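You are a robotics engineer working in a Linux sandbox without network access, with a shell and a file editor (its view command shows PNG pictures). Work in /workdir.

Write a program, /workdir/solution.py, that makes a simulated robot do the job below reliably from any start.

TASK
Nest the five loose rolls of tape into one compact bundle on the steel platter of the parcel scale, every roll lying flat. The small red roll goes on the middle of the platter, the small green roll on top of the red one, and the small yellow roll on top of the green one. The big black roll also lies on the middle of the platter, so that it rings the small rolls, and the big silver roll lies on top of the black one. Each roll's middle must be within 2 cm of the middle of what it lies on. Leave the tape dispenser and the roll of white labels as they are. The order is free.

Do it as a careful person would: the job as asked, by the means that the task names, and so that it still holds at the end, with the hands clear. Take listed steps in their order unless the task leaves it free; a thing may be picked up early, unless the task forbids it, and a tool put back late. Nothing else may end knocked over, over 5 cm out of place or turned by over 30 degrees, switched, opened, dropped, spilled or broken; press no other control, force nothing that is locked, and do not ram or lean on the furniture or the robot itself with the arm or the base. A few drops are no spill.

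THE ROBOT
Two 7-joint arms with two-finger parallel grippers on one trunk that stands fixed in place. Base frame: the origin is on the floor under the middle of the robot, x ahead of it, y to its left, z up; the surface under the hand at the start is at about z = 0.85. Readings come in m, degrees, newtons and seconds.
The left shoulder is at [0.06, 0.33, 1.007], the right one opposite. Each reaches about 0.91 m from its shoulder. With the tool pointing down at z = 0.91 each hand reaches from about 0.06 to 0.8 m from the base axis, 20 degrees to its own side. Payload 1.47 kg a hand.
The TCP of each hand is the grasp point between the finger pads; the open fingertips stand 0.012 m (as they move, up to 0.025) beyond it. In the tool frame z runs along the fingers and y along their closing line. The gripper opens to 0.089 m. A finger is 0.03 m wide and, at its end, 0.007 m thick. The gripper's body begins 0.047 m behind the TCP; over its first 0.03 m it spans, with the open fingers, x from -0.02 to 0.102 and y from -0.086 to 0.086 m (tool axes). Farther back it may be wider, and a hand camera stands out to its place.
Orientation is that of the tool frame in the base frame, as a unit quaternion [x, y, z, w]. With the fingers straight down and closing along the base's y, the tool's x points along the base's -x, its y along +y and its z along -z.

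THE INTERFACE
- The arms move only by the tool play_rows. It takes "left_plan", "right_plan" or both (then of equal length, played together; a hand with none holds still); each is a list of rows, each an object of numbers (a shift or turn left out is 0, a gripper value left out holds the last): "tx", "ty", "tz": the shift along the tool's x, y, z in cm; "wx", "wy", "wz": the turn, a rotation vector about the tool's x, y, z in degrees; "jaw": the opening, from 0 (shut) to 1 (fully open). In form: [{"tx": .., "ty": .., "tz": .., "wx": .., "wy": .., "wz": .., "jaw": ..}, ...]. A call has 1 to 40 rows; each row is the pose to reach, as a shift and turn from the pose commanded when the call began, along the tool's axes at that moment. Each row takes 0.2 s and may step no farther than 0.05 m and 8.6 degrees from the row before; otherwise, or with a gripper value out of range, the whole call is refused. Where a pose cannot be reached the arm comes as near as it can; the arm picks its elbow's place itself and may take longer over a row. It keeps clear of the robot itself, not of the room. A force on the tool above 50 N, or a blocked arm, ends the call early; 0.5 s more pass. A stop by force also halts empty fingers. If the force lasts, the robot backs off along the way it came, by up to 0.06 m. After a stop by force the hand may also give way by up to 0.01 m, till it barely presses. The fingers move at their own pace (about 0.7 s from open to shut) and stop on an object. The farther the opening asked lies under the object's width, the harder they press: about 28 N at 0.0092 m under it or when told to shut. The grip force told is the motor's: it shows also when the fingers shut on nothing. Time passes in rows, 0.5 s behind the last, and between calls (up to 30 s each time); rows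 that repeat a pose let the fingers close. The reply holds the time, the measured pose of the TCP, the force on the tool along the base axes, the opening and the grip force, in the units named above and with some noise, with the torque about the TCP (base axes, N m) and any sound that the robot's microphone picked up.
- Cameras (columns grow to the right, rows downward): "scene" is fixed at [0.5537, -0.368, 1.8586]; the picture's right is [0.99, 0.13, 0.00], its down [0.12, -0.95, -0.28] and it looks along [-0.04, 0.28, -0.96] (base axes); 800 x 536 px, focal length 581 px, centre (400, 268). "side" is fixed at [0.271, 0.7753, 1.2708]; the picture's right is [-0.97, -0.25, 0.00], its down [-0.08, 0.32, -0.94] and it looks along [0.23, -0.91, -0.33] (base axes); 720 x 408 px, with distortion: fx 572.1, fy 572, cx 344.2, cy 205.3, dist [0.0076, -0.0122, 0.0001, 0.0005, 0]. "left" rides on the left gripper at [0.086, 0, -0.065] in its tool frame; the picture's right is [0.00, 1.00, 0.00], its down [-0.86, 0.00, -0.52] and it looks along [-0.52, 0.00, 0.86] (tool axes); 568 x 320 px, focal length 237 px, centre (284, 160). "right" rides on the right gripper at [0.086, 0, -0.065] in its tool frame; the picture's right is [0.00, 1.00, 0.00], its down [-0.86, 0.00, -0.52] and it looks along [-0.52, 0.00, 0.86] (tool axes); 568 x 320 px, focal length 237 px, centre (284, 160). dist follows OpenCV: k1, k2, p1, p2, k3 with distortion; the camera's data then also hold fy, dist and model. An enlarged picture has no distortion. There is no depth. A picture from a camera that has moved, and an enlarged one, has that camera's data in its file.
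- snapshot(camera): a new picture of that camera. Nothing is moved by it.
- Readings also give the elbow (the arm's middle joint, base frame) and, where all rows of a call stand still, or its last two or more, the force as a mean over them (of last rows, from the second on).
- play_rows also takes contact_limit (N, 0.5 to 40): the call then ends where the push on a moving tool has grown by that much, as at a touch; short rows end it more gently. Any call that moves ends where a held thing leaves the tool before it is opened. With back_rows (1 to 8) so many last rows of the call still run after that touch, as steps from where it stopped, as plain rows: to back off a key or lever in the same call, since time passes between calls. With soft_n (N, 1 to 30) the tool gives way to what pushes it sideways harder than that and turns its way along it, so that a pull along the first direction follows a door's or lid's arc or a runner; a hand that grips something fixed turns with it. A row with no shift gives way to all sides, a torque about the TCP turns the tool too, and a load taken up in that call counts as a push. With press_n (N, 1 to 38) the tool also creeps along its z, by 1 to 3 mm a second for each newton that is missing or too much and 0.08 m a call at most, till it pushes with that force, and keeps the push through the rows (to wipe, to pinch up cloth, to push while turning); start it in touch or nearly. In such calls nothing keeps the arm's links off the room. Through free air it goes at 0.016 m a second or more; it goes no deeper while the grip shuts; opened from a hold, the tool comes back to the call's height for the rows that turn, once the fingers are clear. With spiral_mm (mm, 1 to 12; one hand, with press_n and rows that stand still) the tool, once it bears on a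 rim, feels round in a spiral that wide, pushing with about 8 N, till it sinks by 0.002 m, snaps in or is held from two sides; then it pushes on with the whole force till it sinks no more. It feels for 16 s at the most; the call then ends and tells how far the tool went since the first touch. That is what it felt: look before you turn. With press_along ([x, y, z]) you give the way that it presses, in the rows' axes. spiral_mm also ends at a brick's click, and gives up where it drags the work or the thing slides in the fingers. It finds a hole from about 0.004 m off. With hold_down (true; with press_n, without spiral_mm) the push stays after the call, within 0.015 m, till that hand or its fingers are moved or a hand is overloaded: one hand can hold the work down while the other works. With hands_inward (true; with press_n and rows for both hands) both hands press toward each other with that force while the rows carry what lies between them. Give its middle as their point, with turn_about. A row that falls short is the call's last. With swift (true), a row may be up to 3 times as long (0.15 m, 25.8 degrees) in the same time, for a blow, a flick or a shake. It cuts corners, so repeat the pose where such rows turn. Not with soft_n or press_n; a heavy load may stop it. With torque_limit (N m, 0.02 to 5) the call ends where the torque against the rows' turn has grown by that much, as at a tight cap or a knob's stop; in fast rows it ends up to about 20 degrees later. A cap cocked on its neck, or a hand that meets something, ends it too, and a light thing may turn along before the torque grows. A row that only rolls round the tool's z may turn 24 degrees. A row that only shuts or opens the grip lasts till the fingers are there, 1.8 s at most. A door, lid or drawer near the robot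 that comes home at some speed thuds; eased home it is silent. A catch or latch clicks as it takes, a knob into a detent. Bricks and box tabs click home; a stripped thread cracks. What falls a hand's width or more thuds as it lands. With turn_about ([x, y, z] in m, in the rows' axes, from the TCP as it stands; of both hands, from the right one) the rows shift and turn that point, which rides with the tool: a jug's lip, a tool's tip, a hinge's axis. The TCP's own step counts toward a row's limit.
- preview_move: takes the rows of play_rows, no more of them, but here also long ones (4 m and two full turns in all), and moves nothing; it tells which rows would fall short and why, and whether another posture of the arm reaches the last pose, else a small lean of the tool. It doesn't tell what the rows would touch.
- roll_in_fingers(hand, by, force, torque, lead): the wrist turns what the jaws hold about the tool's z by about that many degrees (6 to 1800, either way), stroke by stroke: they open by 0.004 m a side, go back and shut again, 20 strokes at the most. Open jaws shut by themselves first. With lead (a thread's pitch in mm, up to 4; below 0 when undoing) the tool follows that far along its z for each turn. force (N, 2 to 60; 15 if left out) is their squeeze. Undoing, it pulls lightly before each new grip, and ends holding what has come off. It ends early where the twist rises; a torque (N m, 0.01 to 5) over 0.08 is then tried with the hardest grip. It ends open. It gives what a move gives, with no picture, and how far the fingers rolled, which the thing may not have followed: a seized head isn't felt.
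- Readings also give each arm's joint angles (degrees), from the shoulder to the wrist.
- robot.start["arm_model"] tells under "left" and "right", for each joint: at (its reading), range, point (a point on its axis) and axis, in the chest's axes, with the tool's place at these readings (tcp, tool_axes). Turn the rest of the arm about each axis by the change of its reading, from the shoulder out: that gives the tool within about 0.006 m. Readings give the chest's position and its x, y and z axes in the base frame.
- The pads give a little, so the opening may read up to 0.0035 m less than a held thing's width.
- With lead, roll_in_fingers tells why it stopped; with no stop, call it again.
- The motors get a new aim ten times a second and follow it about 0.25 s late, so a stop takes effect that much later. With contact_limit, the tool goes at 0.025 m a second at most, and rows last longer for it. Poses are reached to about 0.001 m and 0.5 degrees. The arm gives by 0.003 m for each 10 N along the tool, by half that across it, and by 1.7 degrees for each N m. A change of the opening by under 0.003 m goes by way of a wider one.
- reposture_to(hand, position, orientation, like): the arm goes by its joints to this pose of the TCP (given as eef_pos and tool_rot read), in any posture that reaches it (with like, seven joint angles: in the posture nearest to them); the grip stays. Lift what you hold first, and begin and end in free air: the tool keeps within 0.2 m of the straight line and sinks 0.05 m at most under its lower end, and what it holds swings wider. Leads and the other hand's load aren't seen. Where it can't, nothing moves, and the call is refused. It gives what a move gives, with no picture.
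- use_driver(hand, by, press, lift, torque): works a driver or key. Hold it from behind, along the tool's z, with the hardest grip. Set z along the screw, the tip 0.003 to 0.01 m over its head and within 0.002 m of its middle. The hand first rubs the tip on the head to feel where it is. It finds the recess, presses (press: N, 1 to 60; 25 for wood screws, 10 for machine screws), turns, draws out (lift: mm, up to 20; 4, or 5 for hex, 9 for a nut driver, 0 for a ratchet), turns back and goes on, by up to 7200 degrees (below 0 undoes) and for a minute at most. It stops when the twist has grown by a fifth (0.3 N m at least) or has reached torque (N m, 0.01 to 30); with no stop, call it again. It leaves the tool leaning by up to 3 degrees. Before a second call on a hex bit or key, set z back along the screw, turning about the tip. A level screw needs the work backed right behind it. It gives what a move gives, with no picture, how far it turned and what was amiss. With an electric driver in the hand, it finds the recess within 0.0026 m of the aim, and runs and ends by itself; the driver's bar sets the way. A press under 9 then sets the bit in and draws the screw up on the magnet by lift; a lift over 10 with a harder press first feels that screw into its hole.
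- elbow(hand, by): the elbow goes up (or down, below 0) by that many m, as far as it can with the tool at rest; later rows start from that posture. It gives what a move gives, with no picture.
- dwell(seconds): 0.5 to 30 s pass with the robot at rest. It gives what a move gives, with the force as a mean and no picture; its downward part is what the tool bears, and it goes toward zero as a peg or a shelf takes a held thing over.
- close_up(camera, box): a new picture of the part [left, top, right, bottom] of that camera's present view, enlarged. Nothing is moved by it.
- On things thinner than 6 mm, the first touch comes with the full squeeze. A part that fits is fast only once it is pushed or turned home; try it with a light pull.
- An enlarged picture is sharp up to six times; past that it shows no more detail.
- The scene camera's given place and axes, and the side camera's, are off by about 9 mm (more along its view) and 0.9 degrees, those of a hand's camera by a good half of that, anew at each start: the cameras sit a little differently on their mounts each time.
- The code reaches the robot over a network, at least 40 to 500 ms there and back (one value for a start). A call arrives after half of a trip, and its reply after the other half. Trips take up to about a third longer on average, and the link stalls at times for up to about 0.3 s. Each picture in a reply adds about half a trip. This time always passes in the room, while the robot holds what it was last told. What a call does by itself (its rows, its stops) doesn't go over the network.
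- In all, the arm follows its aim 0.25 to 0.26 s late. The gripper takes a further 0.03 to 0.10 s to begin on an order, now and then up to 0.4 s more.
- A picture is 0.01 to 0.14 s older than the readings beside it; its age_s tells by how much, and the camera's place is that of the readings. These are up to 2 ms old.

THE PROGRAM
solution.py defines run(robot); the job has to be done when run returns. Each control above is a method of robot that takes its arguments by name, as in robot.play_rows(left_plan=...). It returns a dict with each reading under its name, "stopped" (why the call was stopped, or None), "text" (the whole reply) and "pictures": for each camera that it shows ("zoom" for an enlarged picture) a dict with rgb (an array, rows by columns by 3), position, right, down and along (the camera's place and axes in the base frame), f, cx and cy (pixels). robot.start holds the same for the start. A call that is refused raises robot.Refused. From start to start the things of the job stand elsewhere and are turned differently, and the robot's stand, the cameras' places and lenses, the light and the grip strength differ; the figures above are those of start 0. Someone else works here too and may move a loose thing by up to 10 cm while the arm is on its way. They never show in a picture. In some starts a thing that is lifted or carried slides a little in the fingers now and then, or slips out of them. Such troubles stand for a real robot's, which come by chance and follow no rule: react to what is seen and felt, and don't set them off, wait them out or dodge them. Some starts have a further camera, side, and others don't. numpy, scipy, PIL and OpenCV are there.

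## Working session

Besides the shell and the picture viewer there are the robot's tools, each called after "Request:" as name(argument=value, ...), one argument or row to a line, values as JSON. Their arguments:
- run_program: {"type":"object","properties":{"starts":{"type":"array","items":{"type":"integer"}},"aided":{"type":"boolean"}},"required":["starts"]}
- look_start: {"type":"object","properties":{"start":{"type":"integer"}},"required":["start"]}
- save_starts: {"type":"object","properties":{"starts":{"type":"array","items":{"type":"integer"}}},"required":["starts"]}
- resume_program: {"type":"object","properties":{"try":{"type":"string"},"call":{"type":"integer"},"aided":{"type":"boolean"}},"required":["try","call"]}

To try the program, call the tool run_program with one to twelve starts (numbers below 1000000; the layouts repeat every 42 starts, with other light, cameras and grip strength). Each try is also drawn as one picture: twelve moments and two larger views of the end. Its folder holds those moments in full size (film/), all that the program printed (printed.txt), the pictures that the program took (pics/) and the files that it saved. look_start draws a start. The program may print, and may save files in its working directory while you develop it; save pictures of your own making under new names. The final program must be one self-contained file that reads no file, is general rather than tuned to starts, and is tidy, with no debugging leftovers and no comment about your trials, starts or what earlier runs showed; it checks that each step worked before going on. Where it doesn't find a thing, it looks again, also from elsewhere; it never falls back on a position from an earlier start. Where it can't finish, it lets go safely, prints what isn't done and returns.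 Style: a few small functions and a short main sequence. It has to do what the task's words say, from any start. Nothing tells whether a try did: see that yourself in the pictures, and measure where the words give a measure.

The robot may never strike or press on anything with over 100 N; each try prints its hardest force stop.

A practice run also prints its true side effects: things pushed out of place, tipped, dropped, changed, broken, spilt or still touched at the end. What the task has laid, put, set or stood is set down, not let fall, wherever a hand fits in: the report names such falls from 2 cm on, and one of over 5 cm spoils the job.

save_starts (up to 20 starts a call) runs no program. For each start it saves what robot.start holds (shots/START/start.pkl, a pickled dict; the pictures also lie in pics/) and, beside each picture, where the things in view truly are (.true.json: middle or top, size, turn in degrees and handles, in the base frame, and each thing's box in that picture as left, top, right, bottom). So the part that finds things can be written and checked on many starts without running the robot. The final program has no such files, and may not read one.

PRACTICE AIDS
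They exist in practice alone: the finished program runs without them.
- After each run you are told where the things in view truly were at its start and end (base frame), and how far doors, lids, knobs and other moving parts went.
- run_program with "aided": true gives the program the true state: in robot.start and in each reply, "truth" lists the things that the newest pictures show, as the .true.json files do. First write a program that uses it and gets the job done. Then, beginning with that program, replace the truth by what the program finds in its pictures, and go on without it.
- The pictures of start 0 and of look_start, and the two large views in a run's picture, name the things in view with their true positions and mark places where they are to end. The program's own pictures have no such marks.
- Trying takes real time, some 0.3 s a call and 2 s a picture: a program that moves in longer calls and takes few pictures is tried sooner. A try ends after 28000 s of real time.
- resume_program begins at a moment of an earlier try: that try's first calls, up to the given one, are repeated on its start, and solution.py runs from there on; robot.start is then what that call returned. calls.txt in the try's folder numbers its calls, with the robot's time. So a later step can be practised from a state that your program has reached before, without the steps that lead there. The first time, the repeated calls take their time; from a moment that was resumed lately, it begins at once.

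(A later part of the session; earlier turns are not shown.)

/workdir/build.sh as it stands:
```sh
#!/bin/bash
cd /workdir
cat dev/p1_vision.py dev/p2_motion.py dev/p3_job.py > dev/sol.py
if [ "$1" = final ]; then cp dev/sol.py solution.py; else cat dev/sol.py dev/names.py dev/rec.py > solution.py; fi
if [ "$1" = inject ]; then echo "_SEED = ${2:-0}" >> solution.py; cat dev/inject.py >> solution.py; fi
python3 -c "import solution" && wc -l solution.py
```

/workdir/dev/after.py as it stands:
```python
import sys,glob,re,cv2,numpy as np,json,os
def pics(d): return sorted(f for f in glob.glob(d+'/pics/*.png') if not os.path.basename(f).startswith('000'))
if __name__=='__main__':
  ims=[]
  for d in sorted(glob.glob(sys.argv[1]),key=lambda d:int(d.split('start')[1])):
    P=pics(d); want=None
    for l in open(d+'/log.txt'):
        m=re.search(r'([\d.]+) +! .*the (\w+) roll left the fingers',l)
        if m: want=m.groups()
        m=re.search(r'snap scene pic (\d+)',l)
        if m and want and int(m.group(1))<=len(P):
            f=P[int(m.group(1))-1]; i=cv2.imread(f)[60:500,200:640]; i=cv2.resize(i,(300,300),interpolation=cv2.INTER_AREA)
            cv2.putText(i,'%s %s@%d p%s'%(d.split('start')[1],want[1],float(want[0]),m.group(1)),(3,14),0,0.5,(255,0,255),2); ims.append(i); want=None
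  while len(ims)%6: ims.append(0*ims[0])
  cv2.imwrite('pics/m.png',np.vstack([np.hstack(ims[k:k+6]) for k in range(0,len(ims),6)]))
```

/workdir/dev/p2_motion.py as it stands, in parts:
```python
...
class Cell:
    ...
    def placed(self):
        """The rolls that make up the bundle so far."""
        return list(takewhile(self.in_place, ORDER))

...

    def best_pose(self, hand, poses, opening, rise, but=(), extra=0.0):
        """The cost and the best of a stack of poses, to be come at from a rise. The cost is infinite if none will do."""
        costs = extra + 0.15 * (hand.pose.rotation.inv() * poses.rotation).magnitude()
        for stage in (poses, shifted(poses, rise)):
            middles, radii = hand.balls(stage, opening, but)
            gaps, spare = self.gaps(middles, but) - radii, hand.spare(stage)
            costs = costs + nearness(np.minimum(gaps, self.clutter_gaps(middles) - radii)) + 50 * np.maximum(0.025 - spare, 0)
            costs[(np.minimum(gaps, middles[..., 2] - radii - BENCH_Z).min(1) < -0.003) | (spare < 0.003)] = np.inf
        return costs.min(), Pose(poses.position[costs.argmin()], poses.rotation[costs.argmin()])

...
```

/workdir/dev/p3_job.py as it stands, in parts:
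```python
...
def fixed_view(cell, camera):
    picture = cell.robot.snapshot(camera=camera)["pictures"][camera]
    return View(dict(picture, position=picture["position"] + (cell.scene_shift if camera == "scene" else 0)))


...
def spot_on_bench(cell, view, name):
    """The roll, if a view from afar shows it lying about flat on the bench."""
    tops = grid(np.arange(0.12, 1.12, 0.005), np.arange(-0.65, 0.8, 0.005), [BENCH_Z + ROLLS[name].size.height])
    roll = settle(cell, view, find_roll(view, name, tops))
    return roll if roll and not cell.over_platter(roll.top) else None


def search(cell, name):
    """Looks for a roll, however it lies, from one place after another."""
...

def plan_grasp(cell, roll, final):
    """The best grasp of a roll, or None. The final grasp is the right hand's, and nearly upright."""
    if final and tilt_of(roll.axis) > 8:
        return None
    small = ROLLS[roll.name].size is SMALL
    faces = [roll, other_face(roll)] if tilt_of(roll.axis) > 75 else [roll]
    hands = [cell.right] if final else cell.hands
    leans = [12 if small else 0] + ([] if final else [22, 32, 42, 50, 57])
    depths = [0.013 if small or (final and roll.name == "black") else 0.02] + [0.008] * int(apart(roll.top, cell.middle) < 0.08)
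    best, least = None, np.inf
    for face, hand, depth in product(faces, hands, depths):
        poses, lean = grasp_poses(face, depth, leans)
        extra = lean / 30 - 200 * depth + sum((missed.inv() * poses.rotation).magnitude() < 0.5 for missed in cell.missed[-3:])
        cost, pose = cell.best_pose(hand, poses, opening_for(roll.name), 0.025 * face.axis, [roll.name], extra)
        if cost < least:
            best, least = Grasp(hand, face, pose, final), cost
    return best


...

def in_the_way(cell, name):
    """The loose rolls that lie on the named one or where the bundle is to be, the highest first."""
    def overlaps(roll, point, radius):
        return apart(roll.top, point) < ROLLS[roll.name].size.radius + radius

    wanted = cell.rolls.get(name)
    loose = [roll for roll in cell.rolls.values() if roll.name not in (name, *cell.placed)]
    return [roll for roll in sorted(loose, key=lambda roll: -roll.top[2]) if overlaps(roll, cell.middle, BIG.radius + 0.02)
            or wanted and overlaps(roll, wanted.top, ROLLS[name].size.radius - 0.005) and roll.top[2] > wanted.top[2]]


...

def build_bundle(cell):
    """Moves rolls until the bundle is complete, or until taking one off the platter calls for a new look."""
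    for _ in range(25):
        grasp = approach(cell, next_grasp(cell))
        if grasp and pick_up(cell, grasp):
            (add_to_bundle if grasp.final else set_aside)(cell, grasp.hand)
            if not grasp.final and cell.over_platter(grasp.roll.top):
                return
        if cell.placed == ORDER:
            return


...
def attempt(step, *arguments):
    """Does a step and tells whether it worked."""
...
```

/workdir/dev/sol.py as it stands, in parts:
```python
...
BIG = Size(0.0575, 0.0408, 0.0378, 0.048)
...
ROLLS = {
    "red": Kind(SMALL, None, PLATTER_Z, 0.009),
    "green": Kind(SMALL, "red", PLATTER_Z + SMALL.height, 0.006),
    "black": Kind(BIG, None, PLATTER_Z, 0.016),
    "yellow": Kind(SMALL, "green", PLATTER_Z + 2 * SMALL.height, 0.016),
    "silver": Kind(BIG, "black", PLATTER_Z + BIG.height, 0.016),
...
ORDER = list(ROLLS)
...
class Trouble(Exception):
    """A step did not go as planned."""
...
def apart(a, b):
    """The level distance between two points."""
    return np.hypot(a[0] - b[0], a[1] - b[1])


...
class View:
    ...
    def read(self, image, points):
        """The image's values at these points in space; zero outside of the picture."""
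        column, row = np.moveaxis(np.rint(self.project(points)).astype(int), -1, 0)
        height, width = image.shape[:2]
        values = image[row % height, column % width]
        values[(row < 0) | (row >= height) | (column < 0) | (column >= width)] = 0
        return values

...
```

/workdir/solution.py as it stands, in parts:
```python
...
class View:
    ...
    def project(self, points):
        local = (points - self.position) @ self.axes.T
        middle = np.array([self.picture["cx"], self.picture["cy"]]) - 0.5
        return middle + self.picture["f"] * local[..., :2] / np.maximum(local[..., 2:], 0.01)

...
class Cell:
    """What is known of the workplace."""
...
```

```bash
cd /workdir && ls runs | tr '\n' ' '; echo; ls dev; ls runs/008_start48; cat dev/rec.py; cat dev/inject.py; cat dev/names.py; find . -name '*zoom*' | head
```

```text
002_start0 003_start0 004_start0 005_start0 005_start1 006_start0 006_start1 006_start12 006_start14 006_start15 006_start16 006_start18 006_start19 006_start3 006_start4 006_start5 006_start9 007_start0 007_start10 007_start11 007_start14 007_start16 007_start2 007_start3 007_start5 007_start6 007_start7 007_start8 007_start9 008_start42 008_start44 008_start46 008_start47 008_start48 008_start49 008_start50 008_start53 008_start55 008_start58 008_start59 008_start61 
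after.py
base.py
col.py
col2.py
data.py
e1.py
e2.py
e3.py
grid.py
inject.py
mock.py
mont.py
named.pkl
names.py
ov.py
p1_vision.py
p2_motion.py
p3_job.py
rec.py
slips.py
slips2.py
sol.py
t_cal.py
t_dim.py
t_hand.py
t_id.py
t_id2.py
t_prof.py
t_scene.py
t_tilt.py
tilts.py
v1
v2
calls.txt
film
film.png
log.pkl
log.txt
pics
printed.txt
solution.py


# ================================================================ DEV ONLY
import pickle as _pickle, time as _time, traceback as _tb, functools as _ft
_LOG = []
_TXT = []
_ST = {"t": 0.0, "truth": None, "depth": 0}


def _say(*a):
    _TXT.append("%6.1f %s%s" % (_ST["t"], "  " * _ST["depth"], " ".join(str(x) for x in a)))


def _fmt(x):
    if isinstance(x, Roll):
        s = "%s(%s tilt %.1f" % (x.name, np.round(x.top, 4).tolist(), tilt_of(x.axis))
        best = None
        for t in _ST["truth"] or []:
            if t["name"] == ("duct tape" if ROLLS[x.name].size is BIG else "insulating tape"):
                d = x.top - x.axis * ROLLS[x.name].size.height / 2 - np.array(t["centre"])
                if best is None or np.linalg.norm(d) < np.linalg.norm(best[0]):
                    best = (d, t)
        if best is not None:
            s += " err %s ttilt %s" % (np.round(best[0] * 1000, 1).tolist(), best[1]["tilt"])
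        return s + ")"
    if isinstance(x, Pose):
        if x.rotation.single:
            c = coordinates(x)
            return "P(%s lean %.0f yaw %.0f)" % (np.round(c[:3], 4).tolist(), np.degrees(np.linalg.norm(c[3:5])), np.degrees(c[5]))
        return "poses"
    if isinstance(x, Hand):
        return x.side
    if isinstance(x, np.ndarray):
        return str(np.round(x, 4).tolist()) if x.size < 10 else "arr"
    if isinstance(x, (tuple, list)):
        return "(" + ", ".join(_fmt(y) for y in x) + ")"
    if isinstance(x, float):
        return "%.4f" % x
    if isinstance(x, (str, int, bool, type(None), np.bool_)):
        return str(x)
    return ""


def _trace(name, quiet=False):
    f = globals()[name]

    def g(*a, **k):
        c0 = _time.process_time()
        if not quiet:
            _say(">", name, " ".join(_fmt(x) for x in a))
            _ST["depth"] += 1
        try:
            r = f(*a, **k)
        except Exception as e:
            _ST["depth"] -= not quiet
            _say("!", name, type(e).__name__, str(e)[:300])
            raise
        _ST["depth"] -= not quiet
        _say("<", name, " ".join(_fmt(x) for x in a if isinstance(x, str)) if quiet else "", "=", _fmt(r), "cpu %.1f" % (_time.process_time() - c0))
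        return r
    globals()[name] = g


def _strip(rep):
    rep = dict(rep)
    rep["pictures"] = {c: {k: v for k, v in p.items() if k != "rgb"} for c, p in (rep.get("pictures") or {}).items()}
    return rep


class _Rec:
    def __init__(self, robot):
        self._r = robot
        self.Refused = robot.Refused
        self.start = robot.start
        _ST["truth"] = robot.start.get("truth")
        _LOG.append(("start", {}, _strip(robot.start)))
        self.n = 0
        self.pics = 0

    def __getattr__(self, name):
        def call(**k):
            try:
                rep = getattr(self._r, name)(**k)
            except self.Refused as e:
                _LOG.append((name, k, str(e)))
                _say("REFUSED", name, e)
                raise
            self.n += 1
            _LOG.append((name, k, _strip(rep)))
            _ST["t"] = rep.get("t", _ST["t"])
            if rep.get("truth"):
                _ST["truth"] = rep["truth"]
            if name == "snapshot":
                self.pics += 1
                _say("#%d snap" % self.n, k["camera"], "pic", self.pics)
            else:
                sides = [s for s in ("left", "right") if s + "_plan" in k or k.get("hand") == s] or ["right"]
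                for s in sides:
                    p = Pose(np.array(rep[s + "_eef_pos"]), Rotation.from_quat(rep[s + "_tool_rot"]))
                    _say("#%d" % self.n, name, s, len(k.get(s + "_plan", [])), "cl" if "contact_limit" in k else "", _fmt(p), "w", rep[s + "_width"],
                         "F", rep[s + "_ft_force"], "J", [round(j) for j in rep[s + "_joint angles"]], "ez", round(rep[s + "_elbow"][2], 2), "STOP " + rep["stopped"].split(":", 1)[-1][:45] if rep["stopped"] else "",
                         {q: rep[q] for q in rep if "sound" in q or "heard" in q} or "")
            return rep
        return call


_run = run
for _n in _LOUD.split():
    if _n in globals():
        _trace(_n)
for _n in _QUIET.split():
    if _n in globals():
        _trace(_n, True)


def run(robot):
    try:
        _run(_Rec(robot))
    except Exception:
        _say(_tb.format_exc())
        print(_tb.format_exc()[-700:])
    finally:
        print("sim", _ST["t"], "cpu", round(_time.process_time(), 1))
        open("log.txt", "w").write("\n".join(_TXT) + "\n")
        if type(robot).__name__ != "Mock":
            _pickle.dump(_LOG, open("log.pkl", "wb"))

# ---- DEV ONLY: lets go of the held roll at awkward moments, to practise recovery
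_INJ = {"left": 4, "done": [], "cell": None, "rng": None}
_cell_init = Cell.__init__


def _init(self, robot):
    _cell_init(self, robot)
    _INJ["cell"] = self
    _INJ["rng"] = np.random.default_rng(int(robot.start["pictures"]["scene"]["rgb"][::7, ::7].astype(int).sum()) + _SEED)


Cell.__init__ = _init
_follow = Hand.follow


def _follow_dropping(self, knots, opening=None, **options):
    cell, rng = _INJ["cell"], _INJ["rng"]
    if self.held and _INJ["left"] and not options and _INJ["done"].count(self.held.name) < 1 + (ROLLS[self.held.name].size is BIG):
        rows = spaced([coordinates(self.pose), *knots], 0.012)[1:]
        route = poses_at(rows)
        tops = route.position + route.rotation.apply(self.held.top)
        size = ROLLS[self.held.name].size
        local = cell.on_platter(tops)
        edge = abs(abs(local[:, :2]).max(1) - PLATTER_HALF - 0.3 * size.radius) < 0.5 * size.radius
        off = np.linalg.norm(local[:, :2], axis=1)
        bundle = (off > 0.008) & (off < size.radius + (0.04 if "black" in cell.placed else 0.02)) & bool(cell.placed)
        high = local[:, 2] - size.height > 0.015
        for good, chance in ((bundle & high, 0.3), (edge & high, 0.4)):
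            if good.any() and rng.random() < chance:
                k = rng.choice(np.flatnonzero(good))
                _INJ["left"] -= 1
                _INJ["done"].append(self.held.name)
                keep = spaced([coordinates(self.pose), *rows[:k + 1][::-3][::-1]])[1:]
                _follow(self, keep)
                name, self.held = self.held.name, None
                _say("INJECT drop", name, np.round(local[k], 3))
                self.play([{"jaw": min((self.opening + 0.016) / FULL_OPENING, 1.0)}] * 3)
                raise Trouble(f"the {name} roll left the fingers (injected)")
    return _follow(self, knots, opening, **options)


Hand.follow = _follow_dropping

_LOUD = "measure_platter approach pick_up lower let_go set_aside add_to_bundle withdraw take_stock search check_bundle put_down_here"
_QUIET = "spot_platter fit_platter spot_on_bench map_bench find_near find_any_way next_grasp find_by_platter"
./runs/002_start0/pics/025_zoom.json
./runs/002_start0/pics/025_zoom.png
./runs/003_start0/pics/064_zoom.json
./runs/003_start0/pics/083_zoom.png
./runs/003_start0/pics/091_zoom.png
./runs/003_start0/pics/064_zoom.png
./runs/003_start0/pics/083_zoom.json
./runs/003_start0/pics/091_zoom.json
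./runs/004_start0/pics/008_zoom.png
./runs/004_start0/pics/005_zoom.png
```

```bash
cd /workdir && cat dev/data.py dev/tilts.py dev/mock.py; python3 dev/tilts.py 'runs/008*'
```

```text
"""dataset of (picture, found roll, truth error, true tilt) from logs of tries"""
import sys,glob,re,json,cv2,numpy as np,os
sys.path.insert(0,'/workdir'); sys.path.insert(0,'/workdir/dev')
from after import pics
import solution as S
def load(f):
    j=json.load(open(f[:-4]+'.json')); j['rgb']=cv2.imread(f)[...,::-1]
    for k in('position','right','down','along'): j[k]=np.array(j[k])
    return j
class Run:
    def __init__(s,d):
        s.d=d; s.P=pics(d); s.L=open(d+'/log.txt').read().split('\n')
        s.bench={c:S.View(load(d+'/pics/000_%s.json'%c[:99]).copy() if 0 else load(d+'/pics/000_%s.png'%c)).bench for c in('left','right')}
        s.mount=np.zeros(6); s.shift=np.zeros(3); rough=None
        for l in s.L:
            if '< spot_platter' in l and rough is None: rough=eval(re.search(r'\[.*?\]',l).group(0))
            if '< fit_platter' in l:
                a=re.findall(r'\[.*?\]',l); s.place=np.array(eval(a[0])); s.mount=np.array(eval(a[1])); s.shift=np.r_[(s.place-rough)[:2],0]; break
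    def view(s,k):
        f=s.P[k-1]; p=load(f); cam=f[:-4].split('_')[-1]
        if cam in('left','right'): return S.View(p,s.bench[cam],s.mount if cam=='right' else np.zeros(6))
        if cam=='scene': p['position']=p['position']+s.shift
        return S.View(p)
    def finds(s):
        k=None; ctx=''
        for l in s.L:
            m=re.search(r'snap (\w+) pic (\d+)',l)
            if m: k=int(m.group(2)); cam=m.group(1)
            m=re.search(r'> (\w+)',l)
            if m: ctx=m.group(1)
            m=re.search(r'< (find_near|find_any_way|spot_on_bench).*= (\w+)\((\[.*?\]) tilt ([\d.]+) err (\[.*?\]) ttilt (\d+)',l)
            if m and k<=len(s.P): yield dict(k=k,cam=cam,ctx=ctx,how=m.group(1),name=m.group(2),top=np.array(eval(m.group(3))),tilt=float(m.group(4)),err=np.array(eval(m.group(5))),ttilt=int(m.group(6)))
import sys,glob,pickle,numpy as np
for d in sorted(glob.glob(sys.argv[1]),key=lambda d:int(d.split('start')[1])):
    L=pickle.load(open(d+'/log.pkl','rb')); last=None; 
    T=[(r.get('t'),r['truth']) for n,k,r in L if isinstance(r,dict) and r.get('truth')]
    print(d, 'end:',[(t['name'][:4],round(t['centre'][2],3),t['tilt']) for t in T[-1][1] if 'tape' in t['name'] and 'disp' not in t['name']])
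    s=[]
    for tt,tr in T:
        x=sorted((t['name'][:4],t['tilt']) for t in tr if 'tape' in t['name'] and 'disp' not in t['name'] and t['tilt']>40)
        if x!=last and x: s.append((round(tt or 0),x))
        last=x if x else last
    print('    ',s[:8])
"""kinematic mock: vision replaced by truth; checks planning and step limits"""
import sys, pickle, time, importlib, numpy as np
sys.path.insert(0,'/workdir')
from scipy.spatial.transform import Rotation as Rot
import solution as S
NAMED=pickle.load(open('/workdir/dev/named.pkl','rb'))
class Refused(Exception): pass
class Mock:
    offline=True; Refused=Refused
    def __init__(s,n):
        s.start=pickle.load(open(f'/workdir/shots/{n}/start.pkl','rb')); s.t=0
        s.pose={h:(np.array(s.start[h+'_eef_pos']),Rot.from_quat(s.start[h+'_tool_rot'])) for h in('left','right')}
        s.w={'left':.089,'right':.089}; s.held={}
        s.platter=np.array(NAMED[n]['platter'])
        s.rolls={k:S.Roll(k,np.r_[NAMED[n][k][:2],.85+S.ROLLS[k].size.height],S.UP) for k in S.ORDER}
        s.minlow=[]
    def reply(s,stopped=None):
        r={'t':s.t,'stopped':stopped,'text':''}
        for h,(p,R) in s.pose.items():
            r.update({h+'_eef_pos':p.tolist(),h+'_tool_rot':R.as_quat().tolist(),h+'_width':round(s.w[h],4),h+'_ft_force':[0,0,0],h+'_joint angles':[0],h+'_elbow':[0,0,0]})
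        return r
    def reposture_to(s,hand,position,orientation,like):
        s.pose[hand]=(np.array(position),Rot.from_quat(orientation)); s.t+=3; return s.reply()
    def snapshot(s,camera):
        pic=dict(s.start['pictures'][camera]); s.t+=.2
        if camera in s.pose:
            p,R=s.pose[camera]; pic['position']=p+R.apply([.086,0,-.065])
        return {'pictures':{camera:pic}}
    def support(s,r):
        z=.908 if abs(r.top[:2]-s.platter[:2]).max()<.15 else .85
        for o in s.rolls.values():
            if o.name!=r.name and S.ROLLS[o.name].size is S.ROLLS[r.name].size and S.apart(o.top,r.top)<.03: z=max(z,o.top[2])
        return z
    def play_rows(s,left_plan=None,right_plan=None,contact_limit=None):
        h='left' if left_plan else 'right'; rows=left_plan or right_plan
        if not 1<=len(rows)<=40: raise Refused('rows')
        p0,R0=s.pose[h]; s.t+=.8
        for row in rows:
            p=p0+R0.apply([row.get(k,0)/100 for k in('tx','ty','tz')]); R=R0*Rot.from_rotvec([row.get(k,0) for k in('wx','wy','wz')],degrees=True)
            q,Q=s.pose[h]
            if np.linalg.norm(p-q)>.05 or np.degrees((Q.inv()*R).magnitude())>8.6 or not np.isfinite(p).all(): raise Refused('step')
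            s.t+=max(.2,np.linalg.norm(p-q)/.025 if contact_limit else 0)
            if 'jaw' in row:
                assert 0<=row['jaw']<=1
                s.w[h]=row['jaw']*.089
                if row['jaw']==0:
                    r=min(s.rolls.values(),key=lambda r:np.linalg.norm(r.top-p)); s.w[h]=.061 if S.ROLLS[r.name].size is S.SMALL else .021
                    s.held[h]=(r.name,R.inv().apply(r.top-p),R.inv().apply(r.axis))
                elif h in s.held:
                    r=s.rolls[s.held.pop(h)[0]]; z=s.support(r); s.minlow.append('%s %.0f'%(r.name[0],(S.underside(r)-z)*1000))
                    s.rolls[r.name]=r._replace(top=np.r_[r.top[:2],z+S.ROLLS[r.name].size.height],axis=S.UP)
            s.pose[h]=(p,R)
            if h in s.held:
                n,t,a=s.held[h]; r=S.Roll(n,p+R.apply(t),R.apply(a)); d=s.support(r)-S.underside(r)
                s.rolls[n]=r
                if d>1e-4:
                    s.pose[h]=(p+d*S.UP,R); s.rolls[n]=r._replace(top=r.top+d*S.UP)
                    if not contact_limit: print('CRASH',n,d)
                    return s.reply('x: touch')
        return s.reply()
def go(n):
    m=Mock(n)
    def find_roll(view,name,tops,axes=None):
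        r=m.rolls[name]
        return r if len(tops) and np.linalg.norm(tops-r.top,axis=1).min()<.012 else None
    S.find_roll=find_roll; S.fit_roll=lambda v,r:(r,0)
    S.fit_platter=lambda views,place:(np.r_[m.platter[:2],0],np.zeros(6),1)
    S.at_height=lambda view,roll,z: roll._replace(top=np.r_[roll.top[:2],z])
    S._TXT.clear(); t0=time.time(); S.run(m)
    print(n,'time',round(time.time()-t0,1),m.minlow)
    import re
    print('   ',' | '.join(' '.join(re.search(r'\((\w)\w+, (\w+).*lean (\d+) yaw (-?\d+).*(T|F)',l).groups()) for l in S._TXT if '< next_grasp' in l))
import os; os.chdir('/tmp')
for n in sys.argv[1:]: go(int(n))
runs/008_start42 end: [('insu', 0.917, 180), ('insu', 0.936, 0), ('duct', 0.932, 180), ('insu', 0.955, 0), ('duct', 0.98, 0)]
     [(48, [('insu', 180)]), (69, [('insu', 179)]), (0, [('insu', 180)]), (249, [('duct', 41), ('insu', 180)]), (253, [('insu', 180)]), (285, [('duct', 180), ('insu', 180)])]
runs/008_start44 end: [('insu', 0.917, 0), ('insu', 0.936, 0), ('duct', 0.932, 0), ('insu', 0.955, 180), ('duct', 0.98, 0)]
     [(208, [('insu', 180)]), (238, [('insu', 179)]), (240, [('insu', 180)]), (242, [('insu', 179)]), (244, [('insu', 180)])]
runs/008_start46 end: [('insu', 0.917, 0), ('insu', 0.936, 0), ('duct', 0.932, 0), ('insu', 0.955, 0), ('duct', 0.98, 0)]
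     []
runs/008_start47 end: [('insu', 0.917, 0), ('insu', 0.936, 180), ('duct', 0.932, 0), ('insu', 0.955, 180), ('duct', 0.98, 0)]
     [(60, [('insu', 180)]), (191, [('insu', 180), ('insu', 180)]), (225, [('insu', 179), ('insu', 180)]), (227, [('insu', 180), ('insu', 180)]), (325, [('duct', 41), ('insu', 180), ('insu', 180)]), (331, [('insu', 180), ('insu', 180)])]
runs/008_start48 end: [('insu', 0.917, 0), ('insu', 0.936, 0), ('duct', 0.932, 0), ('insu', 0.955, 180), ('duct', 0.98, 0)]
     [(226, [('insu', 180)]), (257, [('insu', 179)]), (259, [('insu', 180)]), (411, [('duct', 90), ('insu', 180)]), (463, [('insu', 180)])]
runs/008_start49 end: [('insu', 0.917, 0), ('insu', 0.936, 0), ('duct', 0.932, 0), ('insu', 0.955, 180), ('duct', 0.98, 0)]
     [(223, [('insu', 180)]), (253, [('insu', 179)]), (254, [('insu', 180)]), (333, [('duct', 88), ('insu', 180)]), (334, [('duct', 90), ('insu', 180)]), (425, [('duct', 89), ('insu', 180)]), (430, [('insu', 180)])]
runs/008_start50 end: [('insu', 0.917, 0), ('insu', 0.936, 180), ('duct', 0.932, 0), ('insu', 0.955, 0), ('duct', 0.98, 0)]
     [(59, [('insu', 89)]), (59, [('insu', 90)]), (113, [('insu', 89)]), (119, [('insu', 180)]), (173, [('insu', 179)]), (175, [('insu', 180)])]
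runs/008_start53 end: [('insu', 0.917, 180), ('insu', 0.936, 0), ('duct', 0.932, 0), ('insu', 0.955, 180), ('duct', 0.98, 0)]
     [(65, [('insu', 180)]), (91, [('insu', 178)]), (92, [('insu', 179)]), (93, [('insu', 180)]), (330, [('insu', 180), ('insu', 180)])]
runs/008_start55 end: [('insu', 0.917, 180), ('insu', 0.936, 0), ('duct', 0.932, 0), ('insu', 0.955, 0), ('duct', 0.98, 0)]
     [(43, [('insu', 180)]), (72, [('insu', 179)]), (74, [('insu', 180)]), (303, [('duct', 47), ('insu', 180)]), (505, [('duct', 54), ('insu', 180)]), (0, [('duct', 52), ('insu', 180)]), (510, [('insu', 180)])]
runs/008_start58 end: [('insu', 0.859, 0), ('insu', 0.859, 0), ('duct', 0.874, 0), ('insu', 0.859, 0), ('duct', 0.874, 0)]
     []
runs/008_start59 end: [('insu', 0.917, 0), ('insu', 0.936, 0), ('duct', 0.932, 0), ('insu', 0.955, 0), ('duct', 0.98, 0)]
     [(153, [('duct', 45)]), (191, [('duct', 46)])]
runs/008_start61 end: [('insu', 0.917, 0), ('insu', 0.859, 180), ('duct', 0.874, 0), ('insu', 0.859, 0), ('duct', 0.874, 0)]
     [(40, [('insu', 180)])]
```

```bash
cd /workdir && find . -name '*zoom*.png' | head -30; cat dev/mont.py; cat dev/after.py
```

```text
./runs/002_start0/pics/025_zoom.png
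./runs/003_start0/pics/083_zoom.png
./runs/003_start0/pics/091_zoom.png
./runs/003_start0/pics/064_zoom.png
./runs/004_start0/pics/008_zoom.png
./runs/004_start0/pics/005_zoom.png
./runs/004_start0/pics/010_zoom.png
import sys,cv2,glob,os,numpy as np
def mont(files,out,cols=3,w=568):
    ims=[]
    for f in files:
        i=cv2.imread(f) if isinstance(f,str) else f
        h=int(w*320/568)
        s=min(w/i.shape[1],h/i.shape[0]); i=cv2.resize(i,None,fx=s,fy=s,interpolation=cv2.INTER_AREA)
        c=np.zeros((h,w,3),np.uint8); c[:min(h,i.shape[0]),:min(w,i.shape[1])]=i[:h,:w]
        if isinstance(f,str): cv2.putText(c,os.path.basename(f)[:-4],(3,14),0,0.5,(255,0,255),1)
        ims.append(c)
    while len(ims)%cols: ims.append(np.zeros_like(ims[0]))
    cv2.imwrite(out,np.vstack([np.hstack(ims[k:k+cols]) for k in range(0,len(ims),cols)]))
if __name__=='__main__':
    mont(sys.argv[2:],sys.argv[1])
import sys,glob,re,cv2,numpy as np,json,os
def pics(d): return sorted(f for f in glob.glob(d+'/pics/*.png') if not os.path.basename(f).startswith('000'))
if __name__=='__main__':
  ims=[]
  for d in sorted(glob.glob(sys.argv[1]),key=lambda d:int(d.split('start')[1])):
    P=pics(d); want=None
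    for l in open(d+'/log.txt'):
        m=re.search(r'([\d.]+) +! .*the (\w+) roll left the fingers',l)
        if m: want=m.groups()
        m=re.search(r'snap scene pic (\d+)',l)
        if m and want and int(m.group(1))<=len(P):
            f=P[int(m.group(1))-1]; i=cv2.imread(f)[60:500,200:640]; i=cv2.resize(i,(300,300),interpolation=cv2.INTER_AREA)
            cv2.putText(i,'%s %s@%d p%s'%(d.split('start')[1],want[1],float(want[0]),m.group(1)),(3,14),0,0.5,(255,0,255),2); ims.append(i); want=None
  while len(ims)%6: ims.append(0*ims[0])
  cv2.imwrite('pics/m.png',np.vstack([np.hstack(ims[k:k+6]) for k in range(0,len(ims),6)]))
```

```bash
cd /workdir && python3 dev/mont.py pics/m.png $(find . -name '*zoom*.png' | sort) && python3 -c "
import cv2,glob
for f in sorted(glob.glob('runs/*/pics/*zoom*.png')): print(f,cv2.imread(f).shape)"
```

```text
runs/002_start0/pics/025_zoom.png (320, 568, 3)
runs/003_start0/pics/064_zoom.png (411, 720, 3)
runs/003_start0/pics/083_zoom.png (411, 720, 3)
runs/003_start0/pics/091_zoom.png (411, 720, 3)
runs/004_start0/pics/005_zoom.png (411, 720, 3)
runs/004_start0/pics/008_zoom.png (411, 720, 3)
runs/004_start0/pics/010_zoom.png (411, 720, 3)
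```

View /workdir/pics/m.png

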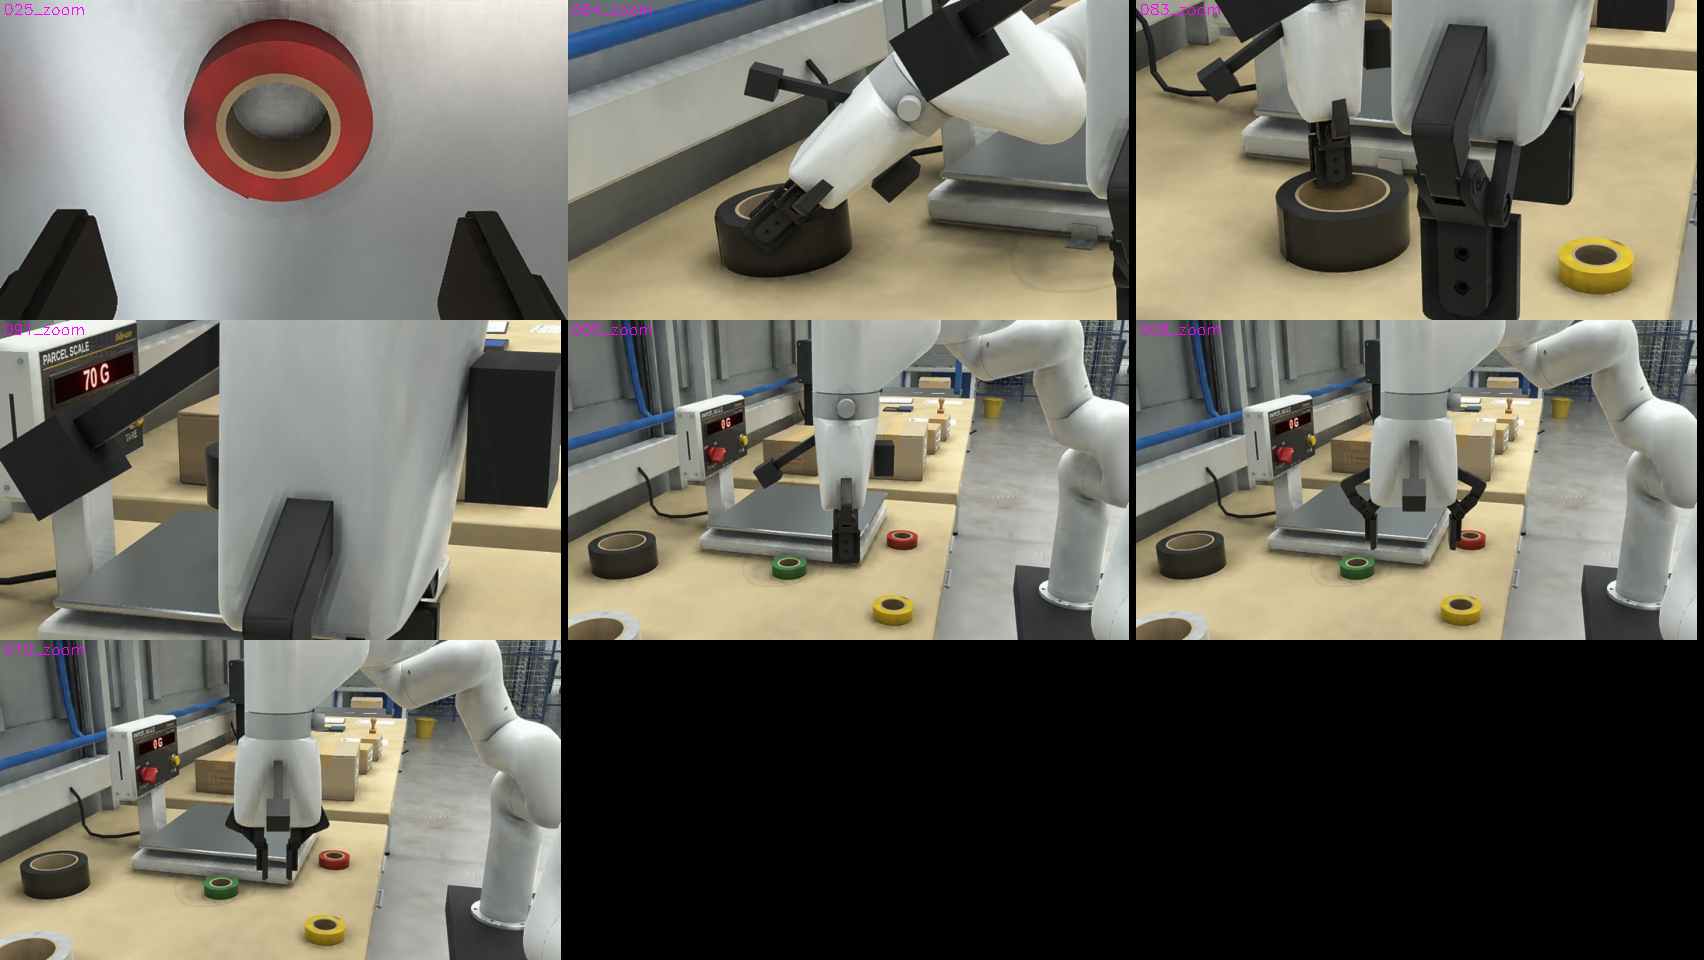

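```bash
cd /workdir && mkdir -p dev/v3 && cp dev/p*.py dev/v3/ && python3 - <<'E'
import re
p='dev/p2_motion.py'; s=open(p).read()
s=s.replace('''    def best_pose(self, hand, poses, opening, rise, but=(), extra=0.0):
        """The cost and the best of a stack of poses, to be come at from a rise. The cost is infinite if none will do."""
''','''    def best_pose(self, hand, poses, opening, rise, but=(), extra=0.0, doubt=0.003):
        """The cost and the best of a stack of poses, to be come at from a rise; the cost is infinite if none will do.

        A pose may seem to overlap with something by as much as the places are in doubt."""
''')
s=s.replace("BENCH_Z).min(1) < -0.003) | (spare","BENCH_Z).min(1) < -doubt) | (spare")
open(p,'w').write(s)
p='dev/p3_job.py'; s=open(p).read()
s=s.replace("def plan_grasp(cell, roll, final):","def plan_grasp(cell, roll, final, doubt=0.003):")
s=s.replace("    leans = [12 if small else 0] + ([] if final else [22, 32, 42, 50, 57])\n","    leans = [12 if small else 0] if final else [0, 12, 22, 32, 42, 50, 57]\n")
s=s.replace("0.025 * face.axis, [roll.name], extra)","0.025 * face.axis, [roll.name], extra, doubt)")
a=s.index("def in_the_way("); b=s.index("def build_bundle(")
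s=s[:a]+'''def clearance(roll, point):
    """The level distance from a point to a roll's rim."""
    return apart(roll.top, point) - ROLLS[roll.name].size.radius


def in_the_way(cell, name):
    """The loose rolls that lie on the named one or where the bundle is to be, the highest first."""
    wanted = cell.rolls.get(name)
    loose = [roll for roll in cell.rolls.values() if roll.name not in (name, *cell.placed)]
    return [roll for roll in sorted(loose, key=lambda roll: -roll.top[2]) if clearance(roll, cell.middle) < BIG.radius + 0.02
            or wanted and clearance(roll, wanted.top) < ROLLS[name].size.radius - 0.005 and roll.top[2] > wanted.top[2]]


def beside(cell, roll):
    """The rolls that may hem this one in and can be taken away; one of the bundle comes last."""
    names = [name for name in ORDER if name not in cell.placed] + cell.placed[-1:]
    others = [cell.rolls[name] for name in names if name in cell.rolls and name != roll.name]
    return [other for other in others if clearance(other, roll.top) < ROLLS[roll.name].size.radius + 0.06]


def next_grasp(cell):
    """Chooses what to take: a roll in the way, else the next roll, else a roll that hems one of these in."""
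    name = ORDER[len(cell.placed)]
    if name not in cell.rolls and not in_the_way(cell, name):
        cell.rolls[name] = search(cell, name)
    choices = ([(roll, False) for roll in in_the_way(cell, name)]
               or [(cell.rolls[name], True), (cell.rolls[name], False)])
    choices += [(roll, False) for roll in beside(cell, choices[0][0])]
    for doubt, (roll, final) in product((0.003, 0.012), choices):
        grasp = plan_grasp(cell, roll, final, doubt)
        if grasp:
            return grasp
    raise Trouble(f"no hand can take the {choices[0][0].name} roll")


'''+s[b:]
open(p,'w').write(s)
E
./build.sh && timeout 550 python3 dev/mock.py 16 19 0 3 2>&1 | tail -20
```

```text
1155 solution.py
All five rolls are nested on the platter.
sim 245.96483961282618 cpu 3.7
16 time 3.0 ['r 0', 'r 0', 'g 0', 'b 0', 'b 4', 'y 5', 's 0', 's -0']
    r red 0 0 F | r red 12 -20 T | r green 12 -0 T | l black 12 -0 F | r black 0 0 T | r yellow 12 90 T | l silver 0 0 F | r silver 0 0 T
All five rolls are nested on the platter.
sim 197.53345075072852 cpu 6.0
19 time 2.3 ['r 0', 'g 0', 'b 4', 'y 5', 's 0', 's -0']
    r red 12 -0 T | r green 12 -0 T | r black 0 0 T | r yellow 12 -0 T | l silver 0 0 F | r silver 0 0 T
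All five rolls are nested on the platter.
sim 215.8934507507282 cpu 8.6
0 time 2.6 ['r 0', 'g 0', 'b 0', 'b 4', 'y 5', 's 0', 's -0']
    r red 12 -0 T | r green 12 100 T | r black 50 30 F | r black 0 30 T | r yellow 12 30 T | l silver 0 0 F | r silver 0 0 T
All five rolls are nested on the platter.
sim 267.5648396128252 cpu 11.7
3 time 3.1 ['r 0', 'g 0', 'b 0', 'b 4', 'y 0', 'y 5', 's 0', 's -0']
    r red 12 -0 T | r green 12 -0 T | l black 12 30 F | r black 0 0 T | l yellow 0 0 F | r yellow 12 -0 T | l silver 12 -10 F | r silver 0 0 T
```

```bash
cd /workdir && sed -i 's/ROLLS\[roll.name\].size.radius + 0.06\]/ROLLS[roll.name].size.radius + 0.048]/' dev/p3_job.py && ./build.sh final && cat >> solution.py <<'E'


def run(robot):
    import pickle
    cell = Cell(robot)
    for hand in cell.hands:
        attempt(hand.unwind)
    view = fixed_view(cell, "scene")
    out = {"bench": view.bench}
    for name in ORDER:
        roll = spot_on_bench(cell, view, name)
        if roll:
            c = view.project(roll.top - roll.axis * ROLLS[name].size.height / 2)
            rep = robot.close_up(camera="scene", box=[float(v) for v in (*(c - [66, 45]), *(c + [66, 45]))])
            out[name] = (roll.top, rep["pictures"]["zoom"])
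    pickle.dump(out, open("zoom.pkl", "wb"))
E
```

```text
1026 solution.py
```

Request:
run_program(
  starts=[0,1,2,3,4,5,6,7],
  aided=true,
)

```text
start 0: the program ran to its end; ended at 8 s after 8 calls; force stops 0; side effects: none; picture: runs/009_start0/film.png
truly, at the start (base frame, m): insulating tape middle [0.402, -0.256, 0.859], turned 118.0 degrees; parcel scale platter top [0.61, -0.27, 0.908], turned -90.0 degrees; insulating tape middle [0.578, -0.074, 0.859], turned -50.0 degrees; duct tape middle [0.877, -0.026, 0.874], turned 142.0 degrees; insulating tape middle [0.375, 0.035, 0.859], turned 48.0 degrees; duct tape middle [0.726, 0.259, 0.874], turned 130.0 degrees; parcel scale pan middle [0.61, -0.27, 0.904], slid to -0.0 (shut -0.002, open 0.012); tape dispenser middle [0.41, 0.4, 0.886], turned -80.0 degrees; parcel scale power switch middle [0.767, -0.2, 1.025], turned to 90.0 degrees (shut 0.0, open 90.0)
truly, at the end (base frame, m): insulating tape middle [0.402, -0.256, 0.859], turned 118.0 degrees; parcel scale platter top [0.61, -0.27, 0.908], turned -90.0 degrees; insulating tape middle [0.578, -0.074, 0.859], turned -50.0 degrees; duct tape middle [0.877, -0.026, 0.874], turned 142.0 degrees; insulating tape middle [0.375, 0.035, 0.859], turned 48.0 degrees; duct tape middle [0.726, 0.259, 0.874], turned 130.0 degrees; tape dispenser middle [0.41, 0.4, 0.886], turned -80.0 degrees
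truly, parts that move: parcel scale pan slides from -2 (shut) to 12 (open) mm: -0 at the start, -0 to -0 on the way, -0 at the end; parcel scale power switch turns from 0 (shut) to 90 (open) degrees: 90 at the start, 90 to 90 on the way, 90 at the end

start 1: the program ran to its end; ended at 9 s after 8 calls; force stops 0; side effects: none; picture: runs/009_start1/film.png
truly, at the start (base frame, m): insulating tape middle [0.457, 0.19, 0.859], turned -145.0 degrees; parcel scale platter top [0.71, -0.17, 0.908], turned -90.0 degrees; insulating tape middle [0.78, 0.159, 0.859], turned 72.0 degrees; duct tape middle [0.908, 0.253, 0.874], turned 14.0 degrees; insulating tape middle [0.509, 0.292, 0.859], turned 48.0 degrees; duct tape middle [0.771, 0.553, 0.874], turned 8.0 degrees; tape dispenser middle [0.51, 0.5, 0.886], turned -80.0 degrees; drive hub middle [0.49, 0.65, 0.869], turned 90.0 degrees; parcel scale pan middle [0.71, -0.17, 0.904], slid to -0.0 (shut -0.002, open 0.012)
truly, at the end (base frame, m): insulating tape middle [0.457, 0.19, 0.859], turned -145.0 degrees; parcel scale platter top [0.71, -0.17, 0.908], turned -90.0 degrees; insulating tape middle [0.78, 0.159, 0.859], turned 72.0 degrees; duct tape middle [0.908, 0.253, 0.874], turned 14.0 degrees; insulating tape middle [0.509, 0.292, 0.859], turned 48.0 degrees; duct tape middle [0.771, 0.553, 0.874], turned 8.0 degrees; tape dispenser middle [0.51, 0.5, 0.886], turned -80.0 degrees; drive hub middle [0.49, 0.65, 0.869], turned 90.0 degrees; water strainer middle [0.48, 0.78, 0.882], turned 90.0 degrees
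truly, parts that move: parcel scale pan slides from -2 (shut) to 12 (open) mm: -0 at the start, -0 to -0 on the way, -0 at the end

start 2: the program ran to its end; ended at 9 s after 8 calls; force stops 0; side effects: none; picture: runs/009_start2/film.png
truly, at the start (base frame, m): insulating tape middle [0.42, -0.064, 0.859], turned 25.0 degrees; parcel scale platter top [0.66, -0.17, 0.908], turned -90.0 degrees; insulating tape middle [0.51, 0.182, 0.859], turned 37.0 degrees; duct tape middle [0.633, 0.039, 0.874], turned -157.0 degrees; insulating tape middle [0.396, 0.28, 0.859], turned -157.0 degrees; duct tape middle [0.744, 0.391, 0.874], turned -154.0 degrees; parcel scale pan middle [0.66, -0.17, 0.904], slid to -0.0 (shut -0.002, open 0.012); tape dispenser middle [0.46, 0.5, 0.886], turned -80.0 degrees; parcel scale power switch middle [0.817, -0.1, 1.025], turned to 90.0 degrees (shut 0.0, open 90.0)
truly, at the end (base frame, m): insulating tape middle [0.42, -0.064, 0.859], turned 25.0 degrees; parcel scale platter top [0.66, -0.17, 0.908], turned -90.0 degrees; insulating tape middle [0.51, 0.182, 0.859], turned 37.0 degrees; duct tape middle [0.633, 0.039, 0.874], turned -157.0 degrees; insulating tape middle [0.396, 0.28, 0.859], turned -157.0 degrees; duct tape middle [0.744, 0.391, 0.874], turned -154.0 degrees; tape dispenser middle [0.46, 0.5, 0.886], turned -80.0 degrees; drive hub middle [0.44, 0.65, 0.869], turned 90.0 degrees; water strainer middle [0.43, 0.78, 0.882], turned 90.0 degrees; carton middle [0.56, -0.75, 0.915], turned -87.0 degrees
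truly, parts that move: parcel scale pan slides from -2 (shut) to 12 (open) mm: -0 at the start, -0 to -0 on the way, -0 at the end; parcel scale power switch turns from 0 (shut) to 90 (open) degrees: 90 at the start, 90 to 90 on the way, 90 at the end

start 3: the program ran to its end; ended at 12 s after 8 calls; force stops 0; side effects: none; picture: runs/009_start3/film.png
truly, at the start (base frame, m): insulating tape middle [0.461, -0.075, 0.859], turned 125.0 degrees; parcel scale platter top [0.66, -0.22, 0.908], turned -90.0 degrees; insulating tape middle [0.494, 0.096, 0.859], turned 123.0 degrees; duct tape middle [0.8, 0.179, 0.874], turned -60.0 degrees; insulating tape middle [0.605, 0.355, 0.859], turned -131.0 degrees; duct tape middle [0.796, 0.358, 0.874], turned -114.0 degrees; tape dispenser middle [0.46, 0.45, 0.886], turned -80.0 degrees; parcel scale pan middle [0.66, -0.22, 0.904], slid to -0.0 (shut -0.002, open 0.012); drive hub middle [0.44, 0.6, 0.869], turned 90.0 degrees
truly, at the end (base frame, m): insulating tape middle [0.461, -0.075, 0.859], turned 125.0 degrees; parcel scale platter top [0.66, -0.22, 0.908], turned -90.0 degrees; insulating tape middle [0.494, 0.096, 0.859], turned 123.0 degrees; duct tape middle [0.8, 0.179, 0.874], turned -60.0 degrees; insulating tape middle [0.605, 0.355, 0.859], turned -131.0 degrees; duct tape middle [0.796, 0.358, 0.874], turned -114.0 degrees; tape dispenser middle [0.46, 0.45, 0.886], turned -80.0 degrees; drive hub middle [0.44, 0.6, 0.869], turned 90.0 degrees; water strainer middle [0.43, 0.73, 0.882], turned 90.0 degrees
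truly, parts that move: parcel scale pan slides from -2 (shut) to 12 (open) mm: -0 at the start, -0 to -0 on the way, -0 at the end

start 4: the program ran to its end; ended at 9 s after 8 calls; force stops 0; side effects: none; picture: runs/009_start4/film.png
truly, at the start (base frame, m): insulating tape middle [0.618, 0.088, 0.859], turned 62.0 degrees; parcel scale platter top [0.71, -0.17, 0.908], turned -90.0 degrees; insulating tape middle [0.443, 0.198, 0.859], turned 12.0 degrees; duct tape middle [0.825, 0.043, 0.874], turned 4.0 degrees; insulating tape middle [0.659, 0.346, 0.859], turned 90.0 degrees; duct tape middle [0.918, 0.302, 0.874], turned 159.0 degrees; parcel scale pan middle [0.71, -0.17, 0.904], slid to -0.0 (shut -0.002, open 0.012); tape dispenser middle [0.51, 0.5, 0.886], turned -80.0 degrees
truly, at the end (base frame, m): insulating tape middle [0.618, 0.088, 0.859], turned 62.0 degrees; parcel scale platter top [0.71, -0.17, 0.908], turned -90.0 degrees; insulating tape middle [0.443, 0.198, 0.859], turned 12.0 degrees; duct tape middle [0.825, 0.043, 0.874], turned 4.0 degrees; insulating tape middle [0.659, 0.346, 0.859], turned 90.0 degrees; duct tape middle [0.918, 0.302, 0.874], turned 159.0 degrees; tape dispenser middle [0.51, 0.5, 0.886], turned -80.0 degrees; drive hub middle [0.49, 0.65, 0.869], turned 90.0 degrees; water strainer middle [0.48, 0.78, 0.882], turned 90.0 degrees
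truly, parts that move: parcel scale pan slides from -2 (shut) to 12 (open) mm: -0 at the start, -0 to -0 on the way, -0 at the end

start 5: the program ran to its end; ended at 11 s after 8 calls; force stops 0; side effects: none; picture: runs/009_start5/film.png
truly, at the start (base frame, m): insulating tape middle [0.435, -0.181, 0.859], turned -178.0 degrees; parcel scale platter top [0.71, -0.27, 0.908], turned -90.0 degrees; insulating tape middle [0.541, -0.042, 0.859], turned 60.0 degrees; duct tape middle [0.834, -0.045, 0.874], turned 173.0 degrees; insulating tape middle [0.438, -0.011, 0.859], turned 110.0 degrees; duct tape middle [0.635, 0.236, 0.874], turned -164.0 degrees; parcel scale pan middle [0.71, -0.27, 0.904], slid to -0.0 (shut -0.002, open 0.012)
truly, at the end (base frame, m): insulating tape middle [0.435, -0.181, 0.859], turned -178.0 degrees; parcel scale platter top [0.71, -0.27, 0.908], turned -90.0 degrees; insulating tape middle [0.541, -0.042, 0.859], turned 60.0 degrees; duct tape middle [0.834, -0.045, 0.874], turned 173.0 degrees; insulating tape middle [0.438, -0.011, 0.859], turned 110.0 degrees; duct tape middle [0.635, 0.236, 0.874], turned -164.0 degrees; drive hub middle [0.49, 0.55, 0.869], turned 90.0 degrees; tape dispenser middle [0.51, 0.4, 0.886], turned -80.0 degrees; water strainer middle [0.48, 0.68, 0.882], turned 90.0 degrees
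truly, parts that move: parcel scale pan slides from -2 (shut) to 12 (open) mm: -0 at the start, -0 to -0 on the way, -0 at the end

start 6: the program ran to its end; ended at 9 s after 8 calls; force stops 0; side effects: none; picture: runs/009_start6/film.png
truly, at the start (base frame, m): insulating tape middle [0.369, -0.048, 0.859], turned 179.0 degrees; parcel scale platter top [0.61, -0.17, 0.908], turned -90.0 degrees; insulating tape middle [0.44, 0.156, 0.859], turned -44.0 degrees; duct tape middle [0.68, 0.234, 0.874], turned -11.0 degrees; insulating tape middle [0.356, 0.293, 0.859], turned 126.0 degrees; duct tape middle [0.759, 0.435, 0.874], turned -33.0 degrees; tape dispenser middle [0.41, 0.5, 0.886], turned -80.0 degrees; parcel scale pan middle [0.61, -0.17, 0.904], slid to -0.0 (shut -0.002, open 0.012); parcel scale power switch middle [0.767, -0.1, 1.025], turned to 90.0 degrees (shut 0.0, open 90.0); drive hub middle [0.39, 0.65, 0.869], turned 90.0 degrees; parcel scale tare button middle [0.772, -0.245, 1.025], slid to -0.0 (shut 0.0, open 0.004)
truly, at the end (base frame, m): insulating tape middle [0.369, -0.048, 0.859], turned 179.0 degrees; parcel scale platter top [0.61, -0.17, 0.908], turned -90.0 degrees; insulating tape middle [0.44, 0.156, 0.859], turned -44.0 degrees; duct tape middle [0.68, 0.234, 0.874], turned -11.0 degrees; insulating tape middle [0.356, 0.293, 0.859], turned 126.0 degrees; duct tape middle [0.759, 0.435, 0.874], turned -33.0 degrees; tape dispenser middle [0.41, 0.5, 0.886], turned -80.0 degrees; drive hub middle [0.39, 0.65, 0.869], turned 90.0 degrees; water strainer middle [0.38, 0.78, 0.882], turned 90.0 degrees; carton middle [0.51, -0.75, 0.915], turned -87.0 degrees
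truly, parts that move: parcel scale pan slides from -2 (shut) to 12 (open) mm: -0 at the start, -0 to -0 on the way, -0 at the end; parcel scale power switch turns from 0 (shut) to 90 (open) degrees: 90 at the start, 90 to 90 on the way, 90 at the end; parcel scale tare button slides from 0 (shut) to 4 (open) mm: -0 at the start, -0 to -0 on the way, -0 at the end

start 7: the program ran to its end; ended at 7 s after 8 calls; force stops 0; side effects: none; picture: runs/009_start7/film.png
truly, at the start (base frame, m): insulating tape middle [0.557, -0.012, 0.859], turned -26.0 degrees; parcel scale platter top [0.61, -0.27, 0.908], turned -90.0 degrees; insulating tape middle [0.34, 0.174, 0.859], turned 104.0 degrees; duct tape middle [0.756, 0.035, 0.874], turned -90.0 degrees; insulating tape middle [0.508, 0.078, 0.859], turned -172.0 degrees; duct tape middle [0.579, 0.351, 0.874], turned 33.0 degrees; tape dispenser middle [0.41, 0.4, 0.886], turned -80.0 degrees; parcel scale pan middle [0.61, -0.27, 0.904], slid to -0.0 (shut -0.002, open 0.012); parcel scale power switch middle [0.767, -0.2, 1.025], turned to 90.0 degrees (shut 0.0, open 90.0)
truly, at the end (base frame, m): insulating tape middle [0.557, -0.012, 0.859], turned -26.0 degrees; parcel scale platter top [0.61, -0.27, 0.908], turned -90.0 degrees; insulating tape middle [0.34, 0.174, 0.859], turned 104.0 degrees; duct tape middle [0.756, 0.035, 0.874], turned -90.0 degrees; insulating tape middle [0.508, 0.078, 0.859], turned -172.0 degrees; duct tape middle [0.579, 0.351, 0.874], turned 33.0 degrees; drive hub middle [0.39, 0.55, 0.869], turned 90.0 degrees; tape dispenser middle [0.41, 0.4, 0.886], turned -80.0 degrees; water strainer middle [0.38, 0.68, 0.882], turned 90.0 degrees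; label printer print button middle [0.624, 0.628, 0.922], slid to -0.0 (shut 0.0, open 0.004)
truly, parts that move: parcel scale pan slides from -2 (shut) to 12 (open) mm: -0 at the start, -0 to -0 on the way, -0 at the end; parcel scale power switch turns from 0 (shut) to 90 (open) degrees: 90 at the start, 90 to 90 on the way, 90 at the end; label printer print button slides from 0 (shut) to 4 (open) mm: -0 at the start, -0 to -0 on the way, -0 at the end
```

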